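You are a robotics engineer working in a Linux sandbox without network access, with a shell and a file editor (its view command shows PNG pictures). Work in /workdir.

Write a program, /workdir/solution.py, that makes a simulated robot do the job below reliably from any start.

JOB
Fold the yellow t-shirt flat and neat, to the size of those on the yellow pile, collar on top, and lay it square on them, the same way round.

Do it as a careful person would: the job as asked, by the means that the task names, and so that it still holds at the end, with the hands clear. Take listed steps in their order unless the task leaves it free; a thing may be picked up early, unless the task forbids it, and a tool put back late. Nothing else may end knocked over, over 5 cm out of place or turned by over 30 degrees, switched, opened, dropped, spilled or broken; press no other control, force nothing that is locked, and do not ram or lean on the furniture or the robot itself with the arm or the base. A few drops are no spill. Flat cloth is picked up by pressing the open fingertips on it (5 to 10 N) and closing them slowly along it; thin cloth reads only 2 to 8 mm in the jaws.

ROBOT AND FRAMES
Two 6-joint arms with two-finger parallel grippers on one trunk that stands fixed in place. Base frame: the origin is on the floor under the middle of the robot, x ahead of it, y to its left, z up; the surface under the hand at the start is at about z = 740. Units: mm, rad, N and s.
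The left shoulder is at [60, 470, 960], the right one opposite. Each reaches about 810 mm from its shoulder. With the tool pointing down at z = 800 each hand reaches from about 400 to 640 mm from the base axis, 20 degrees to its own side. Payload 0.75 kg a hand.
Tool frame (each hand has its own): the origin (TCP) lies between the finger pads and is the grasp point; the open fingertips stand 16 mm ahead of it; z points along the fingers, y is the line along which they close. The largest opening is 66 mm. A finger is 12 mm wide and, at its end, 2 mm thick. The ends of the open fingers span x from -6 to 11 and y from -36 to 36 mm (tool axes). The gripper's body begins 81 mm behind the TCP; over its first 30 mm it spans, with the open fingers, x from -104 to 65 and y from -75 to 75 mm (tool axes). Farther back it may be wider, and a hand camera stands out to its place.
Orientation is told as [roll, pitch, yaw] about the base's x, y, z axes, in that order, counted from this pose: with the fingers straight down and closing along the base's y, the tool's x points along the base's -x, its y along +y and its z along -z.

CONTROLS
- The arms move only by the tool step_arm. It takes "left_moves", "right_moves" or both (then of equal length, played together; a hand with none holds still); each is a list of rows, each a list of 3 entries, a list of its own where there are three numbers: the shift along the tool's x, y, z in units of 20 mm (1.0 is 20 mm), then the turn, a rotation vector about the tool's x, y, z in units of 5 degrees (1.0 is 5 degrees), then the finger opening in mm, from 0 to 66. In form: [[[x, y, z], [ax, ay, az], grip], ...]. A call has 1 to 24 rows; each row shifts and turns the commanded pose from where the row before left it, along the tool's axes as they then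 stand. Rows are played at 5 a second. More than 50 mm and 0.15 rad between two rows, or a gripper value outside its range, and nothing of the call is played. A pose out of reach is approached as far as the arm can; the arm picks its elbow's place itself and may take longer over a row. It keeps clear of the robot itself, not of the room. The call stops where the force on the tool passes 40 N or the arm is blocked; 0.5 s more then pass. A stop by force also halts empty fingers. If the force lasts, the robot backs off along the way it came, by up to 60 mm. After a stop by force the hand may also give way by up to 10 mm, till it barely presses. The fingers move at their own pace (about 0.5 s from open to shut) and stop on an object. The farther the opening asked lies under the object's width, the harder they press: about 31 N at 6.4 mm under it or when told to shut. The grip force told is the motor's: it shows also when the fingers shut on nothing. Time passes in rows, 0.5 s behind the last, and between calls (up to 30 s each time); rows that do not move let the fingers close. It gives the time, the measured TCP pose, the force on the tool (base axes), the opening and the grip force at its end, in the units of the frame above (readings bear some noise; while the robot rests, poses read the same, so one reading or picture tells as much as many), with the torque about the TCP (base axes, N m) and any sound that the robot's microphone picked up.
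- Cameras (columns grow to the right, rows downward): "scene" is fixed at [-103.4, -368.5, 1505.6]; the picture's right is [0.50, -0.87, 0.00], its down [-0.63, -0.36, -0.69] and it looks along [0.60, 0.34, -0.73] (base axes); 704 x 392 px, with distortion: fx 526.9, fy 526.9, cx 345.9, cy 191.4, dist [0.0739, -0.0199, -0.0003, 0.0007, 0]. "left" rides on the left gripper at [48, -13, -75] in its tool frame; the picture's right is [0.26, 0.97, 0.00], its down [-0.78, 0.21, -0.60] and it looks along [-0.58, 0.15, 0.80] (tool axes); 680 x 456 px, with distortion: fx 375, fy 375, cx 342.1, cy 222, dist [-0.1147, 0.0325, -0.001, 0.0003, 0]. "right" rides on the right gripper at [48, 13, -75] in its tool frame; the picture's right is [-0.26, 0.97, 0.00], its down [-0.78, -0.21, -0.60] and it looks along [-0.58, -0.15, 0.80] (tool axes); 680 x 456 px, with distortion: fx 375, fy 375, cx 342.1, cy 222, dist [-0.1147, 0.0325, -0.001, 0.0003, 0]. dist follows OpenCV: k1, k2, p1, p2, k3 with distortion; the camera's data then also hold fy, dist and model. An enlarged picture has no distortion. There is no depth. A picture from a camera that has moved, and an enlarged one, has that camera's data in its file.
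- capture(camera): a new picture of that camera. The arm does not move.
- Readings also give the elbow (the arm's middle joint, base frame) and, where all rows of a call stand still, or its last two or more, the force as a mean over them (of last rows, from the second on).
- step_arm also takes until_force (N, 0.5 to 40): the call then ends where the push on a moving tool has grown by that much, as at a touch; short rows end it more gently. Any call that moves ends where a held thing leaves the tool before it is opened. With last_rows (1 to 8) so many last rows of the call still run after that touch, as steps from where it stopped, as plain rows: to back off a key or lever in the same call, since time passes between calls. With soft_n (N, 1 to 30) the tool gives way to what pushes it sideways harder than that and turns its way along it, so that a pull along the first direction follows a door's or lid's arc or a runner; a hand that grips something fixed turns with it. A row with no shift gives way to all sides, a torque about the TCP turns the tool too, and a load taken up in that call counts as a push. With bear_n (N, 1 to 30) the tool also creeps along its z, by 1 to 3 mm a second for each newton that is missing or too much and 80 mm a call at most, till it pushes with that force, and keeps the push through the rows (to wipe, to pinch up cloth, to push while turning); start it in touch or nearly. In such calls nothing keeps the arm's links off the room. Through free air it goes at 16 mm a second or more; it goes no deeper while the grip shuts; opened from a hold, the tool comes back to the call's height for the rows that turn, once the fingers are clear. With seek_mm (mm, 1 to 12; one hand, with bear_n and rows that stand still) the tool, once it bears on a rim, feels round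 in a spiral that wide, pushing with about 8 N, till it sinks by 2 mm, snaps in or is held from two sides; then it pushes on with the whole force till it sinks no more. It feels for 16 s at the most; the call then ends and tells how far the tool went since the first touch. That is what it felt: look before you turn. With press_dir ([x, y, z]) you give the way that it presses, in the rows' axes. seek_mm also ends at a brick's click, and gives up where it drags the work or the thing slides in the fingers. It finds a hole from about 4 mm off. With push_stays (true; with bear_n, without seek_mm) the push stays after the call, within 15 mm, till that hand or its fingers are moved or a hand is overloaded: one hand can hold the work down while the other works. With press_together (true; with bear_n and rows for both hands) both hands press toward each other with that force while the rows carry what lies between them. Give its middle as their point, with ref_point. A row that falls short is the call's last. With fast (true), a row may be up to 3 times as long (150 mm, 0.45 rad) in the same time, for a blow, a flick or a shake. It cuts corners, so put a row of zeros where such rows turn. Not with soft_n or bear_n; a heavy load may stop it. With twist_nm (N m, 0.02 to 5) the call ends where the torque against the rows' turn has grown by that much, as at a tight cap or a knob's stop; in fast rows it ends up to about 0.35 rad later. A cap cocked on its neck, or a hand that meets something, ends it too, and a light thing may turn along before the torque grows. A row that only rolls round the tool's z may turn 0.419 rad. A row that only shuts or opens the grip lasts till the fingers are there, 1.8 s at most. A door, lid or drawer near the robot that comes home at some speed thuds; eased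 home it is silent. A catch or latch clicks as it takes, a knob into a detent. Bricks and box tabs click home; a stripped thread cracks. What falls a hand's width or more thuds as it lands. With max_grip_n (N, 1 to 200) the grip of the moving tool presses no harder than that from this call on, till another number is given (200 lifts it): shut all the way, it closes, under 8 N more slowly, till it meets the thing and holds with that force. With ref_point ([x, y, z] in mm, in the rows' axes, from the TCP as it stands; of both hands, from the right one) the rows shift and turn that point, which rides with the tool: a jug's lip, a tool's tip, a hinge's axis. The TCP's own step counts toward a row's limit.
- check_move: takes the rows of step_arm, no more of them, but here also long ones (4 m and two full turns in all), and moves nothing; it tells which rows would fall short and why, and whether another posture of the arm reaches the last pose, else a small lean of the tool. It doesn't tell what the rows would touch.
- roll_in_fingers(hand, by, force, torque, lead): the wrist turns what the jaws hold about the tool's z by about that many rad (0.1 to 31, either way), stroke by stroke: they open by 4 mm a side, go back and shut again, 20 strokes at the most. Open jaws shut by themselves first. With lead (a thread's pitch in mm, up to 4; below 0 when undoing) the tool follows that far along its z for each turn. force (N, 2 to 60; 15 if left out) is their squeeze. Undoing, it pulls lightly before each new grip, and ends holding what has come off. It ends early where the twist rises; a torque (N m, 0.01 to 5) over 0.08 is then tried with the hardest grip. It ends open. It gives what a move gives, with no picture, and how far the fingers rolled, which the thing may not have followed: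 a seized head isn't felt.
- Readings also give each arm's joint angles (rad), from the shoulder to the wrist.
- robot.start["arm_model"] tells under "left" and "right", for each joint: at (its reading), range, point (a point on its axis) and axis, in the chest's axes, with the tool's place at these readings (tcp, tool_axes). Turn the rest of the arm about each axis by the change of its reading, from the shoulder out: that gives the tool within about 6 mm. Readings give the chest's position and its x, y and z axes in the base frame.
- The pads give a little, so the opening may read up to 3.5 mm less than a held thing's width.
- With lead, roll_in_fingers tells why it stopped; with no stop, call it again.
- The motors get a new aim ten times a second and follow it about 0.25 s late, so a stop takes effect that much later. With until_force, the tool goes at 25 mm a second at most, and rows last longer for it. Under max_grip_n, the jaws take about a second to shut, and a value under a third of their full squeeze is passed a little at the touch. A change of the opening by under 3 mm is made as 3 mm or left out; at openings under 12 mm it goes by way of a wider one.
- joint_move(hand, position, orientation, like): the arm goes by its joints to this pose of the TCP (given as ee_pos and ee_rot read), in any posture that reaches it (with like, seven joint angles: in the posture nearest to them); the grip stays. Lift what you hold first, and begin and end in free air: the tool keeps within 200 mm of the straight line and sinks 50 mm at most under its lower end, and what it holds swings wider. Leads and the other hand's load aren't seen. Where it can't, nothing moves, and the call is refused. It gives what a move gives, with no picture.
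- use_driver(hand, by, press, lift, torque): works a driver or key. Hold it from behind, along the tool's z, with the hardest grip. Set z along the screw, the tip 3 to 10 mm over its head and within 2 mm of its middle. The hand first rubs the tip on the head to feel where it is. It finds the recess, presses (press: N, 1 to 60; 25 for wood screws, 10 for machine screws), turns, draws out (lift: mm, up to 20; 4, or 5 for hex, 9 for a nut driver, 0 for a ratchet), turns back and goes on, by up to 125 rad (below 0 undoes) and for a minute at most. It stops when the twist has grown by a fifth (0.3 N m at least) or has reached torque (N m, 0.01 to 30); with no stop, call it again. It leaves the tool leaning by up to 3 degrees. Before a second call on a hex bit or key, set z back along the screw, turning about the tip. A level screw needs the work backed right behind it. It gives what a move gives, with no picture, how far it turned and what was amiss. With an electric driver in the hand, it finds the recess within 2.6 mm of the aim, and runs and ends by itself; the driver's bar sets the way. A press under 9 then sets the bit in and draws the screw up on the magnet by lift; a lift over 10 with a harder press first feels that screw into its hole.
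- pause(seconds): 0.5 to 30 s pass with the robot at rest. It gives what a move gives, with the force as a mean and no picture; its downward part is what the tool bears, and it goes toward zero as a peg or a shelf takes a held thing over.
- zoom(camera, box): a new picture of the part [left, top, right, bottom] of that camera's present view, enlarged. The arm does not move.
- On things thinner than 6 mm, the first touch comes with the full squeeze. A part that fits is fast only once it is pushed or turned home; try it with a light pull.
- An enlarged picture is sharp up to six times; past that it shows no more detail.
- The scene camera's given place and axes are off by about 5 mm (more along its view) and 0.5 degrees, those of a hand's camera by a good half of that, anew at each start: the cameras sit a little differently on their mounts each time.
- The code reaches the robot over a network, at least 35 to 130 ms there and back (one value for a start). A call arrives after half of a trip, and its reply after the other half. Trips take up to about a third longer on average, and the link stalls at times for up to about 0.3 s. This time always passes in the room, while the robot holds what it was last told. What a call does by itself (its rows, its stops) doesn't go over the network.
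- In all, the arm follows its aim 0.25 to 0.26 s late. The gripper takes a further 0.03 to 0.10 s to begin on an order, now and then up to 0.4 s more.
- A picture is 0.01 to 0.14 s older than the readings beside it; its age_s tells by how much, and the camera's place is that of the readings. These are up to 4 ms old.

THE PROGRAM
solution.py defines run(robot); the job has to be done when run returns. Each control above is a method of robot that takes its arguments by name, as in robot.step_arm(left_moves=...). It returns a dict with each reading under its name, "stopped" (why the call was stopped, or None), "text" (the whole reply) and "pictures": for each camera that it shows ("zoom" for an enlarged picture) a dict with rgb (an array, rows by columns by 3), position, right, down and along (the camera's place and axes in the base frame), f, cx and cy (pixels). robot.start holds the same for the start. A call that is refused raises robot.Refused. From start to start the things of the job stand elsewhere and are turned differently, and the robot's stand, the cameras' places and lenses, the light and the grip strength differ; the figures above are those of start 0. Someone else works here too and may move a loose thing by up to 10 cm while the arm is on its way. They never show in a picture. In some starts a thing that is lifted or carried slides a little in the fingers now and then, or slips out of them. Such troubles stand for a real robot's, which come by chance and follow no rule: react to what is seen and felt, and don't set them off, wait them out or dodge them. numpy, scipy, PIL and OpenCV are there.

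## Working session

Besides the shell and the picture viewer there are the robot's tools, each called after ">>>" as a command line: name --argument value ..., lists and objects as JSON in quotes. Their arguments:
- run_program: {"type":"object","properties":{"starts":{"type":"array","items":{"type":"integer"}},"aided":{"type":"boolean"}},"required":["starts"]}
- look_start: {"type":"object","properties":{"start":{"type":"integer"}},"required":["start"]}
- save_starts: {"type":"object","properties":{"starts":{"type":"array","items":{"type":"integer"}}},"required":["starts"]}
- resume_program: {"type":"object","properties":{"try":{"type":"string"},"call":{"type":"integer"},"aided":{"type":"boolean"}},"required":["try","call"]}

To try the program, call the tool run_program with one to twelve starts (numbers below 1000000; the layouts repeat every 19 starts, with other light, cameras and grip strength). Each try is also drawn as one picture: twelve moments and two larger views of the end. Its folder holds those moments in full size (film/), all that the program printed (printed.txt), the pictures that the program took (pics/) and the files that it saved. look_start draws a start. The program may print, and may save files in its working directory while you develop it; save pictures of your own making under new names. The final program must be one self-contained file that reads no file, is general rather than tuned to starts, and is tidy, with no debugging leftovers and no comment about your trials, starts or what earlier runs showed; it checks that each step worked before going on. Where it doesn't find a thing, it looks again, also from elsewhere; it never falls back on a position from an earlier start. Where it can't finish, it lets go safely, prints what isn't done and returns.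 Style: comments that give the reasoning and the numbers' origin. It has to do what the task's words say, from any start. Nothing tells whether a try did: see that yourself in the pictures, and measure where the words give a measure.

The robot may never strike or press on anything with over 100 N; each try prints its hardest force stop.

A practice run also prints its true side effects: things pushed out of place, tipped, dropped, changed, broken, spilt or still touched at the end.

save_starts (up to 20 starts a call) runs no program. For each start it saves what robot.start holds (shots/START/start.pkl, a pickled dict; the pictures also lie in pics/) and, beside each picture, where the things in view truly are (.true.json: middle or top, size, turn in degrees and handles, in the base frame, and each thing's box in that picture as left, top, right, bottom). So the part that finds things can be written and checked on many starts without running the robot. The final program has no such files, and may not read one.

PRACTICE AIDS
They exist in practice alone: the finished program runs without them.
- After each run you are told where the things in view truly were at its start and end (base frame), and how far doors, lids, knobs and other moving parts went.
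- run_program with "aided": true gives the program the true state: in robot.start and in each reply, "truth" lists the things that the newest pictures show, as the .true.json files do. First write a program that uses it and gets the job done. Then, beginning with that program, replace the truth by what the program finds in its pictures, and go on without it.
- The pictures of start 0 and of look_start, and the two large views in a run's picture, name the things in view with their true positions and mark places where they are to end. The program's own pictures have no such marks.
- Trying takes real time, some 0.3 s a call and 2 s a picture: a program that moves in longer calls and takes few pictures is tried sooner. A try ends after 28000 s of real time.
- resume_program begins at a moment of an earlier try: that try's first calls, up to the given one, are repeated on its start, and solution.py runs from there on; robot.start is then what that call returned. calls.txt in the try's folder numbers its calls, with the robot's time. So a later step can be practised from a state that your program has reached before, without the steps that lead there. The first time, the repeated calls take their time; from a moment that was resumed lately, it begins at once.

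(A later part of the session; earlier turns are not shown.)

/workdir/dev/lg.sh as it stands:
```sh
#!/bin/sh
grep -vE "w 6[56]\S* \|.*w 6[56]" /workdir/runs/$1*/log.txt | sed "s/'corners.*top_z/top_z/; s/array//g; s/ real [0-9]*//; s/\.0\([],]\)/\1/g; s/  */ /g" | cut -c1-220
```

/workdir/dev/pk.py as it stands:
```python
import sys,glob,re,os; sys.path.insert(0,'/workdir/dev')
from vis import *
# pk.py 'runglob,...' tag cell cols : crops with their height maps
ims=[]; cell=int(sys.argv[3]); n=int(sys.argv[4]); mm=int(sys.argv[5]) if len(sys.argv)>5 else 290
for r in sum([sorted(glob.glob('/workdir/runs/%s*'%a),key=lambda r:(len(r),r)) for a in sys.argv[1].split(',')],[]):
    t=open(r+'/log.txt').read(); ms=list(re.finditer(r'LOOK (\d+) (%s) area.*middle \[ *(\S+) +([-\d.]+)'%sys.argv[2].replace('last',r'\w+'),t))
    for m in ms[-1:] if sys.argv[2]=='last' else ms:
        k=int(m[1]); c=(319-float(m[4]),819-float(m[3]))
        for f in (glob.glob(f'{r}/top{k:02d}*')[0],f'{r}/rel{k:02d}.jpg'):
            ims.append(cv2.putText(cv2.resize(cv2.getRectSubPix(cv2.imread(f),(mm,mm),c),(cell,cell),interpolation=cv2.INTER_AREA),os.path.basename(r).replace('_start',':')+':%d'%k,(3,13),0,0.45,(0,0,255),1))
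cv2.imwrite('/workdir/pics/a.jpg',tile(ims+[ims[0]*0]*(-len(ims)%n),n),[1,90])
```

```bash
cd /workdir; dev/lg.sh 045 | grep -E "LOOK 2|RECT the p|>|Err|INTERR|rows (8|1.|2.) "; for r in 042 043 044 045; do dev/lg.sh $r | grep "TRUTH half"; done; python3 dev/pk.py 043,045 half 290 4; cat /tmp/evside.txt
```

```text
 #8 rows 16 t 238.0 | l at [283 71 832] err [ 4 -3 9] F [-1 1 3] w 36.0 | r at [272 -71 832] err [ 1 3 10] F [1 1 2] w 35.6
 #14 rows 8 t 244.4 | l at [282 70 744] err [ 6 -8 15] F [ 2 -1 7] w 4.0 | r at [273 -71 742] err [ 4 8 12] F [-2 0 5] w 4.0
 #16 rows 24 t 251.0 | l at [539 17 795] err [-71 -58 23] F [ 9 -6 -2] w 3.1 | r at [ 491 -128 808] err [-115 -52 33] F [-6 -2 3] w 3.4
 #17 rows 10 t 253.8 | l at [604 72 781] err [-6 -2 9] F [-11 6 2] w 3.1 | r at [602 -75 783] err [ 0 5 10] F [2 1 1] w 3.4
LOOK 2 half area 0.28 print 0.95 H [12. 17.4 26.8 32.6 38.6] call 25 middle [514. -5.]
 RECT the packet [517.3 -5.6] 2.0 [217.5 193.4] bulges [3.5 4.1 1.3] fill 0.9 lump 11.7 print [-145.1 -10.7]
TRUTH half {'centre': [494, 3, 755], top_z': 786, 'own_corners': [[600, 27, 750], [608, -22, 747], [525, 48, 766], [467, 14, 745]], 'lies_open': 0.27, 'neck': [589, -9, 750]}
TRUTH half {'centre': [510, -1, 754], top_z': 783, 'own_corners': [[603, 33, 749], [611, -26, 747], [546, 46, 756], [511, -17, 745]], 'lies_open': 0.26, 'neck': [616, -8, 748]}
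TRUTH half {'centre': [506, 2, 755], top_z': 785, 'own_corners': [[595, 31, 749], [603, -19, 746], [538, 28, 763], [494, 16, 745]], 'lies_open': 0.27, 'neck': [613, -10, 745]}
TRUTH half {'centre': [510, -1, 755], top_z': 782, 'own_corners': [[604, 40, 749], [611, -24, 747], [546, 45, 769], [482, 10, 746]], 'lies_open': 0.26, 'neck': [616, -8, 748]}
drag 0.40[13:6/36 e189 a0.3] 0.38[18:5/36 e471 a0.5] 0.34[6:10/36 e298* a0.4] 0.31[1:13/36 e336 a0.4] 0.28[4:7/36 e183* a0.4] 0.27[7:8/36 e348 a0.4] 0.27[3:2/36 e165 a0.4] 0.26[5:2/36 e142 a0.5] 0.26[4:15/36 e285 a0.4] 0.25[15:2/36 e345 a0.4] 0.25[13:9/36 e65 a0.5] 0.14[17:8/36 e181* a0.3] 

ends 0.73+ 0.72+ 0.71+ 0.70[3:7/36 e39 a0.7] 0.67+ 0.66+ 0.66+ 0.64+ 0.61+ 0.61+ 0.57[13:4/36 e28 a0.9] 0.57+ 0.56+ 0.56+ 0.55[15:10/36 e35 a0.7] 0.54+ 0.54+ 0.53+ 0.53+ 0.53+ 0.52+ 0.52+ 0.52[6:9/36 e46 a0.6] 0.52+ 0.52[6:12/36 e40 a0.9] 0.50[3:13/36 e42 a0.7] 0.50[15:8/36 e91 a0.6] 0.49[1:7/36 e33* a0.7] 0.48+ 0.48+ 0.47[3:12/36 e32 a0.6] 0.45+ 0.44[7:10/36 e141 a0.6] 0.42[17:13/36 e48 a0.7] 0.41+ 0.41+ 0.39[3:10/36 e43 a0.6] 0.38[3:9/36 e41 a0.7] 0.35[18:11/36 e193 a0.7] 0.35[13:7/36 e241 a0.6] 0.34+ 0.34+ 0.31+ 0.29[6:11/36 e342* a0.5] 0.28+ 0.27+ 0.27[7:3/36 e354* a0.6] 0.21[18:4/36 e321* a0.6] 0.21[17:12/36 e182* a0.5] 0.00[18:12/36 e999* a0.7] 

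side 0.84+ 0.84+ 0.84+ 0.84+ 0.83+ 0.83+ 0.82+ 0.81+ 0.79+ 0.79+ 0.77+ 0.77+ 0.74+ 0.73+ 0.71+ 0.69+ 0.63+ 0.59+ 0.58[13:5/36 e33 a0.9] 0.57+ 0.48+ 0.38[13:11/36 e50 a0.9] 0.35+ 0.28+ 0.26+ 

first 0.90+ 0.89+ 0.84+ 0.83+ 0.74+ 0.73+ 0.64+ 0.63+ 0.55+ 0.41[3:5/36 e309 a0.8] 0.35[7:7/36 e307 a0.8] 0.26[15:5/36 e259 a0.8] 
```

View /workdir/pics/a.jpg

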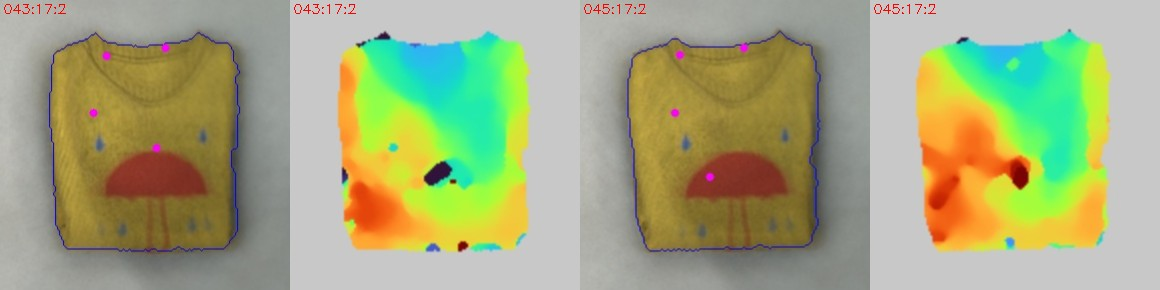

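```bash
cd /workdir && wc -l src/*.py dev/h1.py dev/dbg.py && cat mk.sh dev/h1.py dev/sub.py && cat src/f_job.py
```

```text
  479 src/a_motion.py
  180 src/b_camera.py
   86 src/c_top.py
  102 src/d_shirt.py
  199 src/e_work.py
  482 src/f_job.py
    6 dev/h1.py
  124 dev/dbg.py
 1658 total
#!/bin/sh
cd /workdir && cat src/*.py dev/dbg.py dev/which.py "$@" > solution.py
ORDER=[0,1,3,4,5,6,7,12,13,15,17,18,2,8,9,10,11,14,16]
def go(J):
    n=which(J); k=ORDER.index(n)
    VAR.update(lax=12,close=12); log('VAR',n,VAR)
    J.work(moves=15)
def run(robot): main(robot,go)
A='src/a_motion.py'; B='src/b_camera.py'; C='src/c_top.py'; D='src/d_shirt.py'; W='src/e_work.py'; F='src/f_job.py'
def sub(f,a,b,c=1):
    s=open(f).read(); assert a in s,(f,a); open(f,'w').write(s.replace(a,b,c))
def block(f,a,z,b):
    s=open(f).read(); i=s.index(a); j=s.index(z,i) if z else len(s); open(f,'w').write(s[:i]+b+s[j:])


# ----------------------------------------------------------------- the job

VAR = dict(x0=255, d=14, inset=11, diag=1.3, opening=36, wring=2.5, taut=5, cant=0.85, drag=100, path=[(-0.16, 0, 80, 0.15, 25), (0.5, 0, 75, 0.6, 25), (0.85, 0, 75, 0.9, 25), (1, 0, 32, 1, 25)], tuft=(15, 15), comb=40, glide=50, side_h=(395, 375), lax=0, rs=40, handicap=15, close=17)


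def tip_grab(cloth, tip, depth=14):
    inward = cloth.inward(tip)
    return Grab(tip + depth * inward, across(inward))


def towing(start, goal, hitch):
    """The frames that a packet passes from start to goal, towed by its point `hitch`.

    Sliding on its whole underside, it trails like a cart whose axle lies
    behind its middle by (radius of gyration) squared over the hitch's distance.
    """
    axle = -hitch * (start.size @ start.size / 12) / (hitch @ hitch)
    first, last = start.place(axle), goal.place(axle)
    handle = unit(hitch) * length(last - first) / 3
    controls = np.array([first, first + start.way(handle), last - goal.way(handle), last])
    curve, shares = BPoly(controls[:, None], [0, 1]), np.linspace(0, 1, 13)
    ups = direction(heading(curve(shares, 1)) - heading(hitch))
    return [Frame(point - Frame(point, up).way(axle), up, start.size) for point, up in zip(curve(shares), ups)]


def hitches(size):
    """Points by a packet's right edge where a pinch takes all layers, each with its way outward.

    The surer one is in the corner of the fold; the other keeps 40 mm from where the hem ends.
    """
    rims = [(-size / 2, unit([-1, -1])), (size / 2 * (1, -1) - (VAR["rs"], 0), unit([0, -1]))]
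    return [(rim - 17 * outward, outward) for rim, outward in rims]


def check_rectangle(cloth, box, size, name):
    """The task's measures, less 3 mm for the cameras: size within 25 mm, nothing sticking out by 15."""
    up, left = box.axes
    bulges = []
    for outward, along, (depth, breadth) in ((left, up, box.size[::-1]), (-left, up, box.size[::-1]),
                                             (-up, left, box.size)):
        rims = [cloth.rim(box.origin + share * breadth * along, outward) for share in np.linspace(-0.35, 0.35, 9)]
        bulges.append(depth / 2 - np.median((rims - box.origin) @ outward))
    log("  RECT", name, box.origin, np.degrees(heading(box.up)).round(), box.size, "bulges", np.array(bulges),
        "fill", round(cloth.area / np.prod(box.size), 2), "lump", round(cloth.lump, 1),
        "print", box.local(cloth.red.mean(0)) - (box.size[0] / 2, 0) if len(cloth.red) else "")
    require(np.all(np.abs(box.size - size) < 22 + VAR["lax"]), f"{name} is not of the right size")
    require(max(bulges) < 14 + VAR["lax"], f"something sticks out of {name}")


class Job(Worker):
    """The steps of the job. Each one first checks that the shirt lies as it needs it."""

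    def __init__(self, robot):
        super().__init__(robot)
        # Four views of the table's middle, so that the fingers hide nothing.
        self.table_stops = [{arm: (x, y * arm.side - 30, 520) for arm in self.arms}
                            for x, y in ((500, 125), (400, 190))]
        self.more_stops = [{self.left: (330, 60, 560), self.right: (520, -400, 520)}]
        self.steps = [self.spread, self.fold_first_side, self.fold_second_side, self.turn_strip,
                      self.fold_in_half, self.slide_to_runway, self.tow_onto_pile, self.square_up]
        self.blind_moves = self.side_moves = 0

    def work(self, due=1, moves=50):
        """Look, and take the step that is due or else the last one before it that fits."""
        tried = []
        for _ in range(moves):
            shirt = self.see_shirt()
            # Aim well within the task's 25 mm, but do not pull the shirt about for the last few.
            if self.lies_on_pile(shirt, (VAR["close"], 20, 23, 25)[tried[-3:].count(self.square_up)]):
                return
            for step in self.steps[due::-1]:
                try:
                    require(step == self.spread or tried[-3:] != [step] * 3, "three tries of this step were in vain")
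                    step(shirt)
                except (Untidy, Unreachable) as trouble:
                    log("  NOT", step.__name__, trouble)
                    if self.steps.index(step) == due > 1:
                        print(f"Going back: {trouble}.")
                    continue
                except Interrupted as trouble:
                    print(f"Looking again: {trouble}.")
                break
            log("  DID", step.__name__)
            tried.append(step)
            due = self.steps.index(step) + 1
        raise GiveUp("the shirt does not lie neatly folded on the pile")

    # Looking

    def yellow_things(self, top, least_area=8000):
        return pieces(top.cloth & (MAP[..., 1] < self.room.left + 15), least_area)

    def prepare(self):
        """Calibrate the arms on the shirt's weave, then find the table's edges and the pile."""
        views = []
        for stops in (self.table_stops, self.more_stops):
            views += self.views_from(stops)
            centres = [places(mask).mean(0) for view in views
                       for mask in self.yellow_things(TopView([view], 30), 5000)]
            # Both hands' cameras must get near it, so it has to lie between the arms.
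            centres = [centre for centre in centres if abs(centre[1]) < 270]
            if centres and self.calibrate(above(np.median(centres, axis=0), 22), views) > 0.6:
                break
        else:
            raise GiveUp("the shirt was not seen well enough to calibrate the arms; it is not folded")
        room = self.room
        for x in (440, 330, 550):
            views += self.views_from([{self.right: (x, y, 500)} for y in (-330, -450)])
            top = TopView(views)
            room.near, room.far, room.left, room.right = top.table_edges()
            things = [Cloth(mask, top.red, top.relief(mask)) for mask in self.yellow_things(top)]
            if len(things) >= 2:
                break
        else:
            raise GiveUp("the shirt and the yellow pile were not both found; the shirt is not folded")
        # The pile is the one that fills its rectangle and shows the whole print.
        pile = max(things, key=lambda thing: thing.area / np.prod(thing.box(AHEAD[:2]).size) + 0.2 * thing.print_share)
        room.pile, room.pile_height = pile.box(AHEAD[:2]), np.median(pile.heights)
        self.see_pile()

    def shirt_mask(self, top):
        """The cloth that holds the shirt, if any, and whether the pile is a part of it."""
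        footprint = self.room.pile.outside(MAP[..., :2]) < 0
        things = [(mask, np.mean(mask[footprint]) > 0.1) for mask in self.yellow_things(top)]
        return min(things, key=lambda thing: thing[1], default=(None, False))

    def see_shirt(self):
        for stops in (self.table_stops, self.more_stops + self.table_stops):
            top = self.look(stops)
            self.scene = self.scene_colours()
            mask, joined = self.shirt_mask(top)
            x, y = self.room.pile.origin if mask is None else places(mask).mean(0)
            if joined or x > 540 or y < -200:   # at the rim of those views
                top = self.look_closely((x, y), 10)
                mask, joined = self.shirt_mask(top)
            if joined:
                shirt = self.over_pile(TopView(top.views, self.room.pile_height + 15))
            else:
                shirt = None if mask is None else Cloth(mask, top.red, top.relief(mask))
            if shirt:
                return shirt
        raise GiveUp("the shirt is no longer to be seen; it is not folded and on the pile")

    def over_pile(self, top):
        """The shirt where it touches the pile: what rises over the pile's top or lies beyond it."""
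        mask = np.any(self.yellow_things(top), axis=0)
        heights = top.relief(mask)
        mask &= (heights > self.room.pile_height + 14) | (self.room.pile.outside(MAP[..., :2]) > 12)
        parts = pieces(cv2.morphologyEx(np.uint8(ndimage.binary_fill_holes(mask)), cv2.MORPH_OPEN, disc(8)), 12000)
        return Cloth(parts[0], top.red, heights) if parts else None

    def see_pile(self):
        """Measure the pile's top shirt. Its print lies toward the end without the collar."""
        room = self.room
        top = self.look_closely(room.pile.origin, room.pile_height - 5)
        footprint = room.pile.outside(MAP[..., :2]) < 0
        mask = max(self.yellow_things(top), key=lambda mask: mask[footprint].sum(), default=footprint)
        red, heights = top.red, top.relief(mask)
        level = cv2.morphologyEx(np.uint8(mask & (heights > 0.65 * room.pile_height)), cv2.MORPH_OPEN, disc(10))
        for part in pieces(ndimage.binary_fill_holes(level), 20000):
            top = Cloth(part, red, heights)
            frame = top.box(AHEAD[:2])
            long_way = frame.axes[np.argmax(frame.size)]
            if top.print_share > 0.3:
                room.pile = top.box(long_way * np.sign(long_way @ (frame.origin - top.red.mean(0))))
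                room.pile.size += 7   # its rounded edges reach a little beyond the level top
                room.pile_height = np.median(top.heights)
                return
        raise Interrupted("the pile's top was not made out")

    # Spreading

    def spread(self, shirt):
        """Hang the shirt by ever better points until it lies flat, face up, collar to the left.

        Hung by any tip, a true corner sinks lowest. Hung by both of these,
        one half falls open and shows a sleeve and the hem corner below it.
        Hung by those two, the whole shirt opens.
        """
        shape, blind_moves = shirt.flat_shape, self.blind_moves % 3
        side = self.open_side(shirt) if self.side_moves < 3 else None
        try:
            if side and shape.up[1] > -0.3:
                self.blind_moves, self.side_moves = 0, self.side_moves + 1
                return self.hang_by_side(shirt, side)
            if blind_moves and not side and np.ptp(shirt.edge, axis=0).sum() > 480:   # it is drawn out
                self.blind_moves += 1
                return self.hang_by_ends(shirt, again=blind_moves == 2)
        except Unreachable:
            pass
        self.blind_moves, self.side_moves = 1, 0
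        # The tips that stick out most, best on the far side, where there is room.
        tips = sorted(shirt.edge, key=lambda tip: -length(tip - shirt.centre) - 0.3 * tip[0])[::25]
        if side:   # the collar lies to the right: bring its end round
            tips.insert(0, shirt.corner(shape.place(NECK, side), shape.up))
        return self.drag_out(shirt, tips)

    @staticmethod
    def side_corners(shirt, shape, side):
        return (shirt.corner(shape.place(SLEEVE, side), shape.way((0.4, 1), side)),
                shirt.corner(shape.place(HEM, side), shape.way((-1, 1), side)))

    def open_side(self, shirt):
        """The side, 1 or -1, whose sleeve and hem corner lie nearest to their places, if any does."""
        shape = shirt.flat_shape
        if shirt.area < 0.55 * FLAT_AREA or shirt.agreement(shape.place(dotted(SHAPE))) < 0.35:
            return None
        misses = {}
        for side in (1, -1):
            sleeve, hem = self.side_corners(shirt, shape, side)
            miss = length(np.array([sleeve, hem]) - shape.place([SLEEVE, HEM], side))
            if np.all(miss < (80, 45)) and 305 < length(sleeve - hem) < 375:
                misses[side] = miss.sum()
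        return min(misses, key=misses.get, default=None)

    def drag_out(self, shirt, tips):
        """Hang the shirt by one tip and draw it out across the table, tip to the left."""
        near = max(300, self.room.near + 50)

        def option(tip, share):
            grab = tip_grab(shirt, tip)
            twist = share * wrap(np.radians(130) - heading(grab.spot - shirt.centre))
            return [grab], [Station([(*grab.spot, 300)]), Station([(600, -210, 470)], twist / 2),
                            Station([(near / 2 + 290, -40, 210)], twist), Station([(near, 110, 12)], twist)]

        self.move_cloth(option(tip, share) for tip in tips for share in (1, 0.5, 0))

    def hang_by_ends(self, shirt, again):
        """Hang it by its two ends or, if that has not opened it, by one and what then hung lowest."""
        edge = shirt.edge[::2]
        ends = edge[list(np.unravel_index(length(edge[:, None] - edge).argmax(), (len(edge),) * 2))]
        right, left = sorted(ends, key=lambda end: end @ (-0.3, 1))
        if again:
            right = edge[np.argmax(np.abs((edge - left) @ across(unit(right - left))) + 0.3 * length(edge - left))]
        grabs = [tip_grab(shirt, left), tip_grab(shirt, right)]
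        # Ends that lie far apart are taut already, and the tufts in the jaws take up cloth.
        span = 0.92 * length(grabs[0].spot - grabs[1].spot) + 25
        self.hang_and_lay(grabs, span, 390 if again else 340,
                          away=True, near=max(295, self.room.near + 40), left=self.room.left - 60)

    def hang_by_side(self, shirt, side):
        """Laid back the way it came up, the shirt keeps its face; laid the other way, it turns over."""
        grabs = [tip_grab(shirt, corner) for corner in self.side_corners(shirt, shirt.flat_shape, side)]
        # 345 mm is the way between the two pinches round the armpit, just taut.
        self.hang_and_lay(grabs, 345, np.array(VAR["side_h"]), away=(side < 0) == (shirt.print_share > 0.15),
                          near=max(250, self.room.near), left=min(135, self.room.left - 68), glide=VAR["glide"])

    def hang_and_lay(self, grabs, span, height, away, near, left, glide=0):
        """Hang the shirt between the hands and draw it down onto the table, away from the robot or toward it."""
        twist = wrap(np.pi / 2 - heading(grabs[0].spot - grabs[1].spot))
        sense = 1 if away else -1

        def way(spare):
            first, last = (near + 0.6 * spare, 605 - spare)[::sense]

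            def at(x, heights, **more):
                return Station([(x, y - 0.6 * spare, z) for y, z in zip((left, left - span), heights * np.ones(2))],
                               twist, **more)

            return [Station([(*grab.spot, 100) for grab in grabs]), at(last - 50 * sense, height),
                    at(first, height, step=80), *[at(first + glide * sense, height - glide)] * (glide > 0),
                    at(first + (120 + 0.3 * glide) * sense, 110, step=70), at(last - 65 * sense, 40),
                    at(last, 10, lean=(-0.6 * sense, 0), care=0.8, step=30)]

        self.move_cloth((grabs, way(spare)) for spare in (0, 25, 50))

    # Folding

    @property
    def widths(self):
        """The strip's width at the shoulders and at the hem.

        Soft folds spread by about 10 mm, and the hem half is to hide under the other.
        """
        return self.room.pile.size[1] - np.array([14, 17])

    def fold_first_side(self, shirt):
        """Lift the far fold line and lay the shirt back face down, with that side folded on top."""
        shape = shirt.flat_shape
        require(shirt.print_share > 0.6 and shirt.area > 0.8 * FLAT_AREA and shape.up[1] > 0.7,
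                "the shirt does not lie open, face up and with its collar to the left")
        for line in ([(0, 50), HEM, (100, 155)], [(412, 0), NECK, (398, 100)]):
            # A tuck that two hangings have left is small enough to fall out in this one.
            require(shirt.agreement(shape.place(dotted(line), -1)) > (0.7 if self.side_moves < 2 else 0.4),
                    "the far hem corner or shoulder is out of place")
        out = shape.way((0, -1))
        shoulder, hem = self.widths / 2 + ROLL
        neck = shirt.corner(shape.place(NECK, -1), shape.up, 25)
        corner = self.side_corners(shirt, shape, -1)[1]
        if length(corner - shape.place(HEM, -1)) > 22:   # it is tucked under
            corner = shape.place(HEM, -1)
        spots = [shirt.rim(neck + (shoulder - NECK[1]) * out, shape.up, 18),
                 shirt.rim(corner + (hem - HEM[1]) * out, -shape.up, 14)]
        self.blind_moves = self.side_moves = 0
        self.hang_and_lay([Grab(spot, out) for spot in spots], length(spots[0] - spots[1]) + 15, 335,
                          away=False, near=max(265, self.room.near + 22), left=min(165, self.room.left - 55))

    def fold_second_side(self, shirt):
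        """Carry the far sleeve and hem corner over to their mirror places."""
        rows = np.linspace(*np.percentile(shirt.points[:, 1], [8, 88]), 15)
        crease = np.array([shirt.rim(np.array([400, y]), -AHEAD[:2]) for y in rows])
        up = unit([np.polyfit(crease[:, 1], crease[:, 0], 1)[0], 1])
        out = -across(up)
        shape = Frame(shirt.rim(crease.mean(0) + self.widths.mean() / 2 * out, -up), up)
        sleeve = shirt.corner(shape.place(SLEEVE, -1), shape.way((0.2, -1)), 60)
        hem = self.side_corners(shirt, shape, -1)[1]
        misses = length(np.array([sleeve, hem]) - shape.place([SLEEVE, HEM], -1))
        log("  first side", np.ptp(crease @ out), misses, shape.local(np.array([sleeve, hem])).ravel())
        require(shirt.print_share < 0.15 and np.ptp(crease @ out) < 18 and np.all(misses < (40, 30)),
                "the first side's fold is not straight and flat")
        grabs = [Grab(tip_grab(shirt, sleeve, 18).spot, out), Grab(hem + 14 * up - 13 * out, out)]
        flaps = [(grab.spot - crease.mean(0)) @ out - width for grab, width in zip(grabs, self.widths)]

        def at(share, rise, **more):   # the tuft in the jaws takes up 15 mm of each flap
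            return Station([(*(grab.spot - share * (2 * flap - 2 * ROLL - tuft) * out - 4 * up), 14 + rise * flap)
                            for grab, flap, tuft in zip(grabs, flaps, VAR["tuft"])], step=25, **more)

        way = [at(0.2, 0.4), at(0.5, 0.55), at(0.8, 0.35), at(1, 0, lean=0.8 * out, care=1)]
        self.move_cloth([(grabs, way)], comb=-VAR["comb"] * out)

    def neat_strip(self, shirt):
        strip = shirt.box(unit([-1, 1]))
        strip = shirt.box(strip.axes[np.argmax(strip.size)] * np.sign(strip.axes[np.argmax(strip.size)] @ (-1, 1)))
        require(shirt.print_share < 0.15, "the strip does not lie face down")
        check_rectangle(shirt, strip, (NECK[0] + 8, self.widths[0]), "the strip")
        return strip

    def turn_strip(self, shirt):
        """Turn the collar toward the robot, so that each hand meets a shoulder from its own side."""
        strip = self.neat_strip(shirt)
        goal = np.array([max(VAR["x0"], self.room.near + 5) + strip.size[0] / 2, 0])
        twists = np.linspace(0, angle_from(strip.up, -AHEAD[:2]), 7)
        frames = [Frame(origin, direction(heading(strip.up) + twist))
                  for origin, twist in zip(np.linspace(strip.origin, goal, 7), twists)]

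        def option(points):
            return ([Grab(strip.place(point), strip.axes[1], 64, PRESSED / 2) for point in points],
                    [Station([(*frame.place(point), PRESSED / 2) for point in points], twist, care=2, pressing=True)
                     for frame, twist in zip(frames[1:], twists[1:])])

        self.slide_cloth(option([(135, 0), (-back, 0)]) for back in (110, 90, 70))

    def fold_in_half(self, shirt):
        """Roll the shoulders over to the hem, which brings the front and the collar on top.

        The hands stay low, so that the sleeves never hang and slump. They keep the
        shoulders taut and roll with them, or the collar would stay curled back.
        """
        strip = self.neat_strip(shirt)
        up, left = strip.axes
        require(up[0] < -0.95, "the strip's collar is not toward the robot")
        sides = (-left, left)
        edges = [shirt.rim(strip.place((strip.size[0] / 2 - 45, 0)), side, VAR["d"]) for side in sides]
        grabs = [Grab(shirt.rim(edge, up, VAR["inset"]), unit(up + VAR["diag"] * side), VAR["opening"], 3) for edge, side in zip(edges, sides)]

        def at(ahead, aside, height, wring, step):
            twist = aside / 200
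            middle = (grabs[0].spot + grabs[1].spot) / 2
            ends = np.array([(*(grab.spot - middle + VAR["taut"] * side), 0) for grab, side in zip(grabs, sides)])
            tips = ends @ about(UP, twist).T + (*(middle + ahead * up + aside * sides[0]), 0)
            tips[:, 2] = height
            return Station(tips, twist, care=0.3, step=step, wring=wring * VAR["wring"], cant=VAR["cant"])

        def way(short):
            # The lift draws the hem nearer. The fold moves half as far as the hands, and its roll adds 13 mm to the packet.
            end = VAR["drag"] + short - 2 * (self.room.pile.size[0] - 13)
            return [at(share * end, *more) for share, *more in VAR["path"]]

        self.move_cloth((grabs, way(short)) for short in (0, 15))

    # Stacking

    def rough_packet(self, shirt):
        """The folded shirt's rectangle. The print tells where the collar is."""
        require(shirt.print_share > 0.6, "the packet does not lie face up")
        packet = shirt.box(shirt.centre - shirt.red.mean(0))
        require(np.all(np.abs(packet.size - self.room.pile.size) < 45), "the packet has lost its shape")
        return packet

    def neat_packet(self, shirt):
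        packet = self.rough_packet(shirt)
        check_rectangle(shirt, packet, self.room.pile.size, "the packet")
        collar = packet.local(shirt.red.mean(0)) + (NECK[0] - PRINT[0], 0)
        require(np.all(np.abs(collar - (packet.size[0] / 2, 0)) < 20 + VAR["lax"]), "the collar is not in the middle of its end")
        require(shirt.lump < 14 + VAR["lax"], "the packet is not smooth")
        return packet

    def lies_apart(self, shirt):
        return self.room.pile.outside(shirt.edge).min() > 0

    def has_room(self, packet, gap):
        """On the table, clear of the walls and by that gap of the pile."""
        room, corners = self.room, packet.corners()
        return (np.all((corners > (room.near - 20, room.right + 20)) & (corners < (room.far - 20, room.left)))
                and room.pile.outside(dotted(corners[[0, 1, 2, 3, 0]])).min() > gap)

    def runways(self, size):
        """Places from which a hitch leads the packet onto the pile, the straightest first."""
        pile = self.room.pile
        (corner, _), (side, _) = hitches(size)
        courses = [(bend, corner, bend) for bend in range(0, 46, 5)]
        courses += [(bend + VAR["handicap"], side, -bend) for bend in range(0, 46, 5)]
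        for _, hitch, bend in sorted(courses, key=lambda course: course[0]):
            up = direction(heading(pile.up) + np.radians(bend))
            bearing = direction(heading(pile.way(-hitch)) + 0.65 * np.radians(bend))
            packets = (Frame(pile.origin + distance * bearing, up, size) for distance in range(250, 400, 10))
            packet = next((packet for packet in packets if self.has_room(packet, 35)), None)
            if packet and length(packet.origin - self.right.shoulder[:2]) < 690:   # the reach for pressing
                yield packet

    def slide_to_runway(self, shirt):
        packet = self.neat_packet(shirt)
        require(self.lies_apart(shirt), "the packet has stopped on the pile's edge")
        self.see_pile()

        def options():
            for goal in self.runways(packet.size):
                stops = [(packet.origin + goal.origin) / 2, *grid((400, -200), (660, 20), 30, 0)[..., :2].reshape(-1, 2)]
                stops.sort(key=lambda stop: length(stop - packet.origin) ** 2 + length(stop - goal.origin) ** 2)
                for stop in stops:   # round the pile by way of a stop, turning all along
                    track = np.r_[dotted([packet.origin, stop, goal.origin], 45), [goal.origin]]
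                    twists = np.linspace(0, angle_from(packet.up, goal.up), len(track))
                    frames = [Frame(spot, up, packet.size) for spot, up in zip(track, direction(heading(packet.up) + twists))]
                    if all(self.has_room(frame, 15) for frame in frames[1:]):
                        for back in (0, 25, 45):   # pressed nearer to its fold, it can be pushed farther
                            yield ([Grab(packet.place((-back, 0)), packet.axes[1], 64, PRESSED)],
                                   [Station([(*frame.place((-back, 0)), PRESSED)], angle, care=2, pressing=True)
                                    for frame, angle in zip(frames[1:], twists[1:])])
                        break

        self.slide_cloth(options())

    def tow_onto_pile(self, shirt):
        """Only the right arm reaches the pile, and a packet that hung from one hand would fall open."""
        if self.lies_apart(shirt):
            packet = self.neat_packet(shirt)
            self.see_pile()
        else:   # it has slipped from the fingers on the way up
            packet = self.rough_packet(shirt)
        pile = self.room.pile
        course = pile.origin - packet.origin
        hitch, outward = max(hitches(packet.size), key=lambda hitch: unit(packet.way(hitch[0])) @ course)
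        require(50 < length(course) < 430 and all(abs(angle_from(frame.way(hitch), course)) < 0.6
                                                  for frame in (packet, pile)), "the packet does not point at the pile")
        outward = packet.way(outward)
        spot = shirt.rim(packet.place(hitch), outward, 17)
        hitch = packet.local(spot)
        frames = towing(packet, pile, hitch)[1:]
        spots = np.array([frame.place(hitch) for frame in frames])
        # The hitch rides 75 mm over the pile, so that the edges beside it clear the pile's.
        heights = np.minimum(self.room.ground(spot, 0) + 20 + 1.5 * length(spots - spot),
                             self.room.pile_height + np.minimum(20 + 0.6 * length(spots - spots[-1]), 75))
        draw([spots], closed=False)
        way = [Station([(*place, height)], angle_from(packet.up, frame.up), step=22)
               for frame, place, height in zip(frames, spots, heights)]
        self.move_cloth([([Grab(spot, outward, 52, PRESSED - 3)], way)], exact=True)

    def square_up(self, shirt):
        """Draw the packet into line by its leading part; twisted about its middle, it would wrinkle."""
        packet, pile = self.rough_packet(shirt), self.room.pile
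        shift, twist = pile.origin - packet.origin, angle_from(packet.up, pile.up)
        require(length(shift) < 60 and abs(twist) < 0.5, "the packet has not arrived on the pile")
        # A pull turns it by (shift) x (lever) / (radius of gyration) squared.
        lever = np.clip(twist * (packet.size @ packet.size / 12) / max(length(shift), 1), -70, 70)
        point = packet.local(packet.origin + Frame(0, unit(shift)).way((np.sqrt(75 ** 2 - lever ** 2), -lever)))
        grab = Grab(packet.place(point), unit(across(packet.way(point))), 50, PRESSED)
        goal = Station([(*pile.place(point), self.room.ground(pile.origin, 0) + PRESSED)], twist, care=2, pressing=True)
        self.slide_cloth([([grab], [goal])])

    def lies_on_pile(self, shirt, tolerance):
        pile = self.room.pile
        if length(shirt.centre - pile.origin) > 50:
            return False
        try:
            packet = self.neat_packet(shirt)
        except Untidy:
            return False
        miss = np.abs(pile.local(packet.corners()) - pile.local(pile.corners())).max()
        log("  STACK off", pile.local(packet.origin), np.degrees(angle_from(pile.up, packet.up)).round(1), "corners", miss.round(1))
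        return miss < tolerance
```

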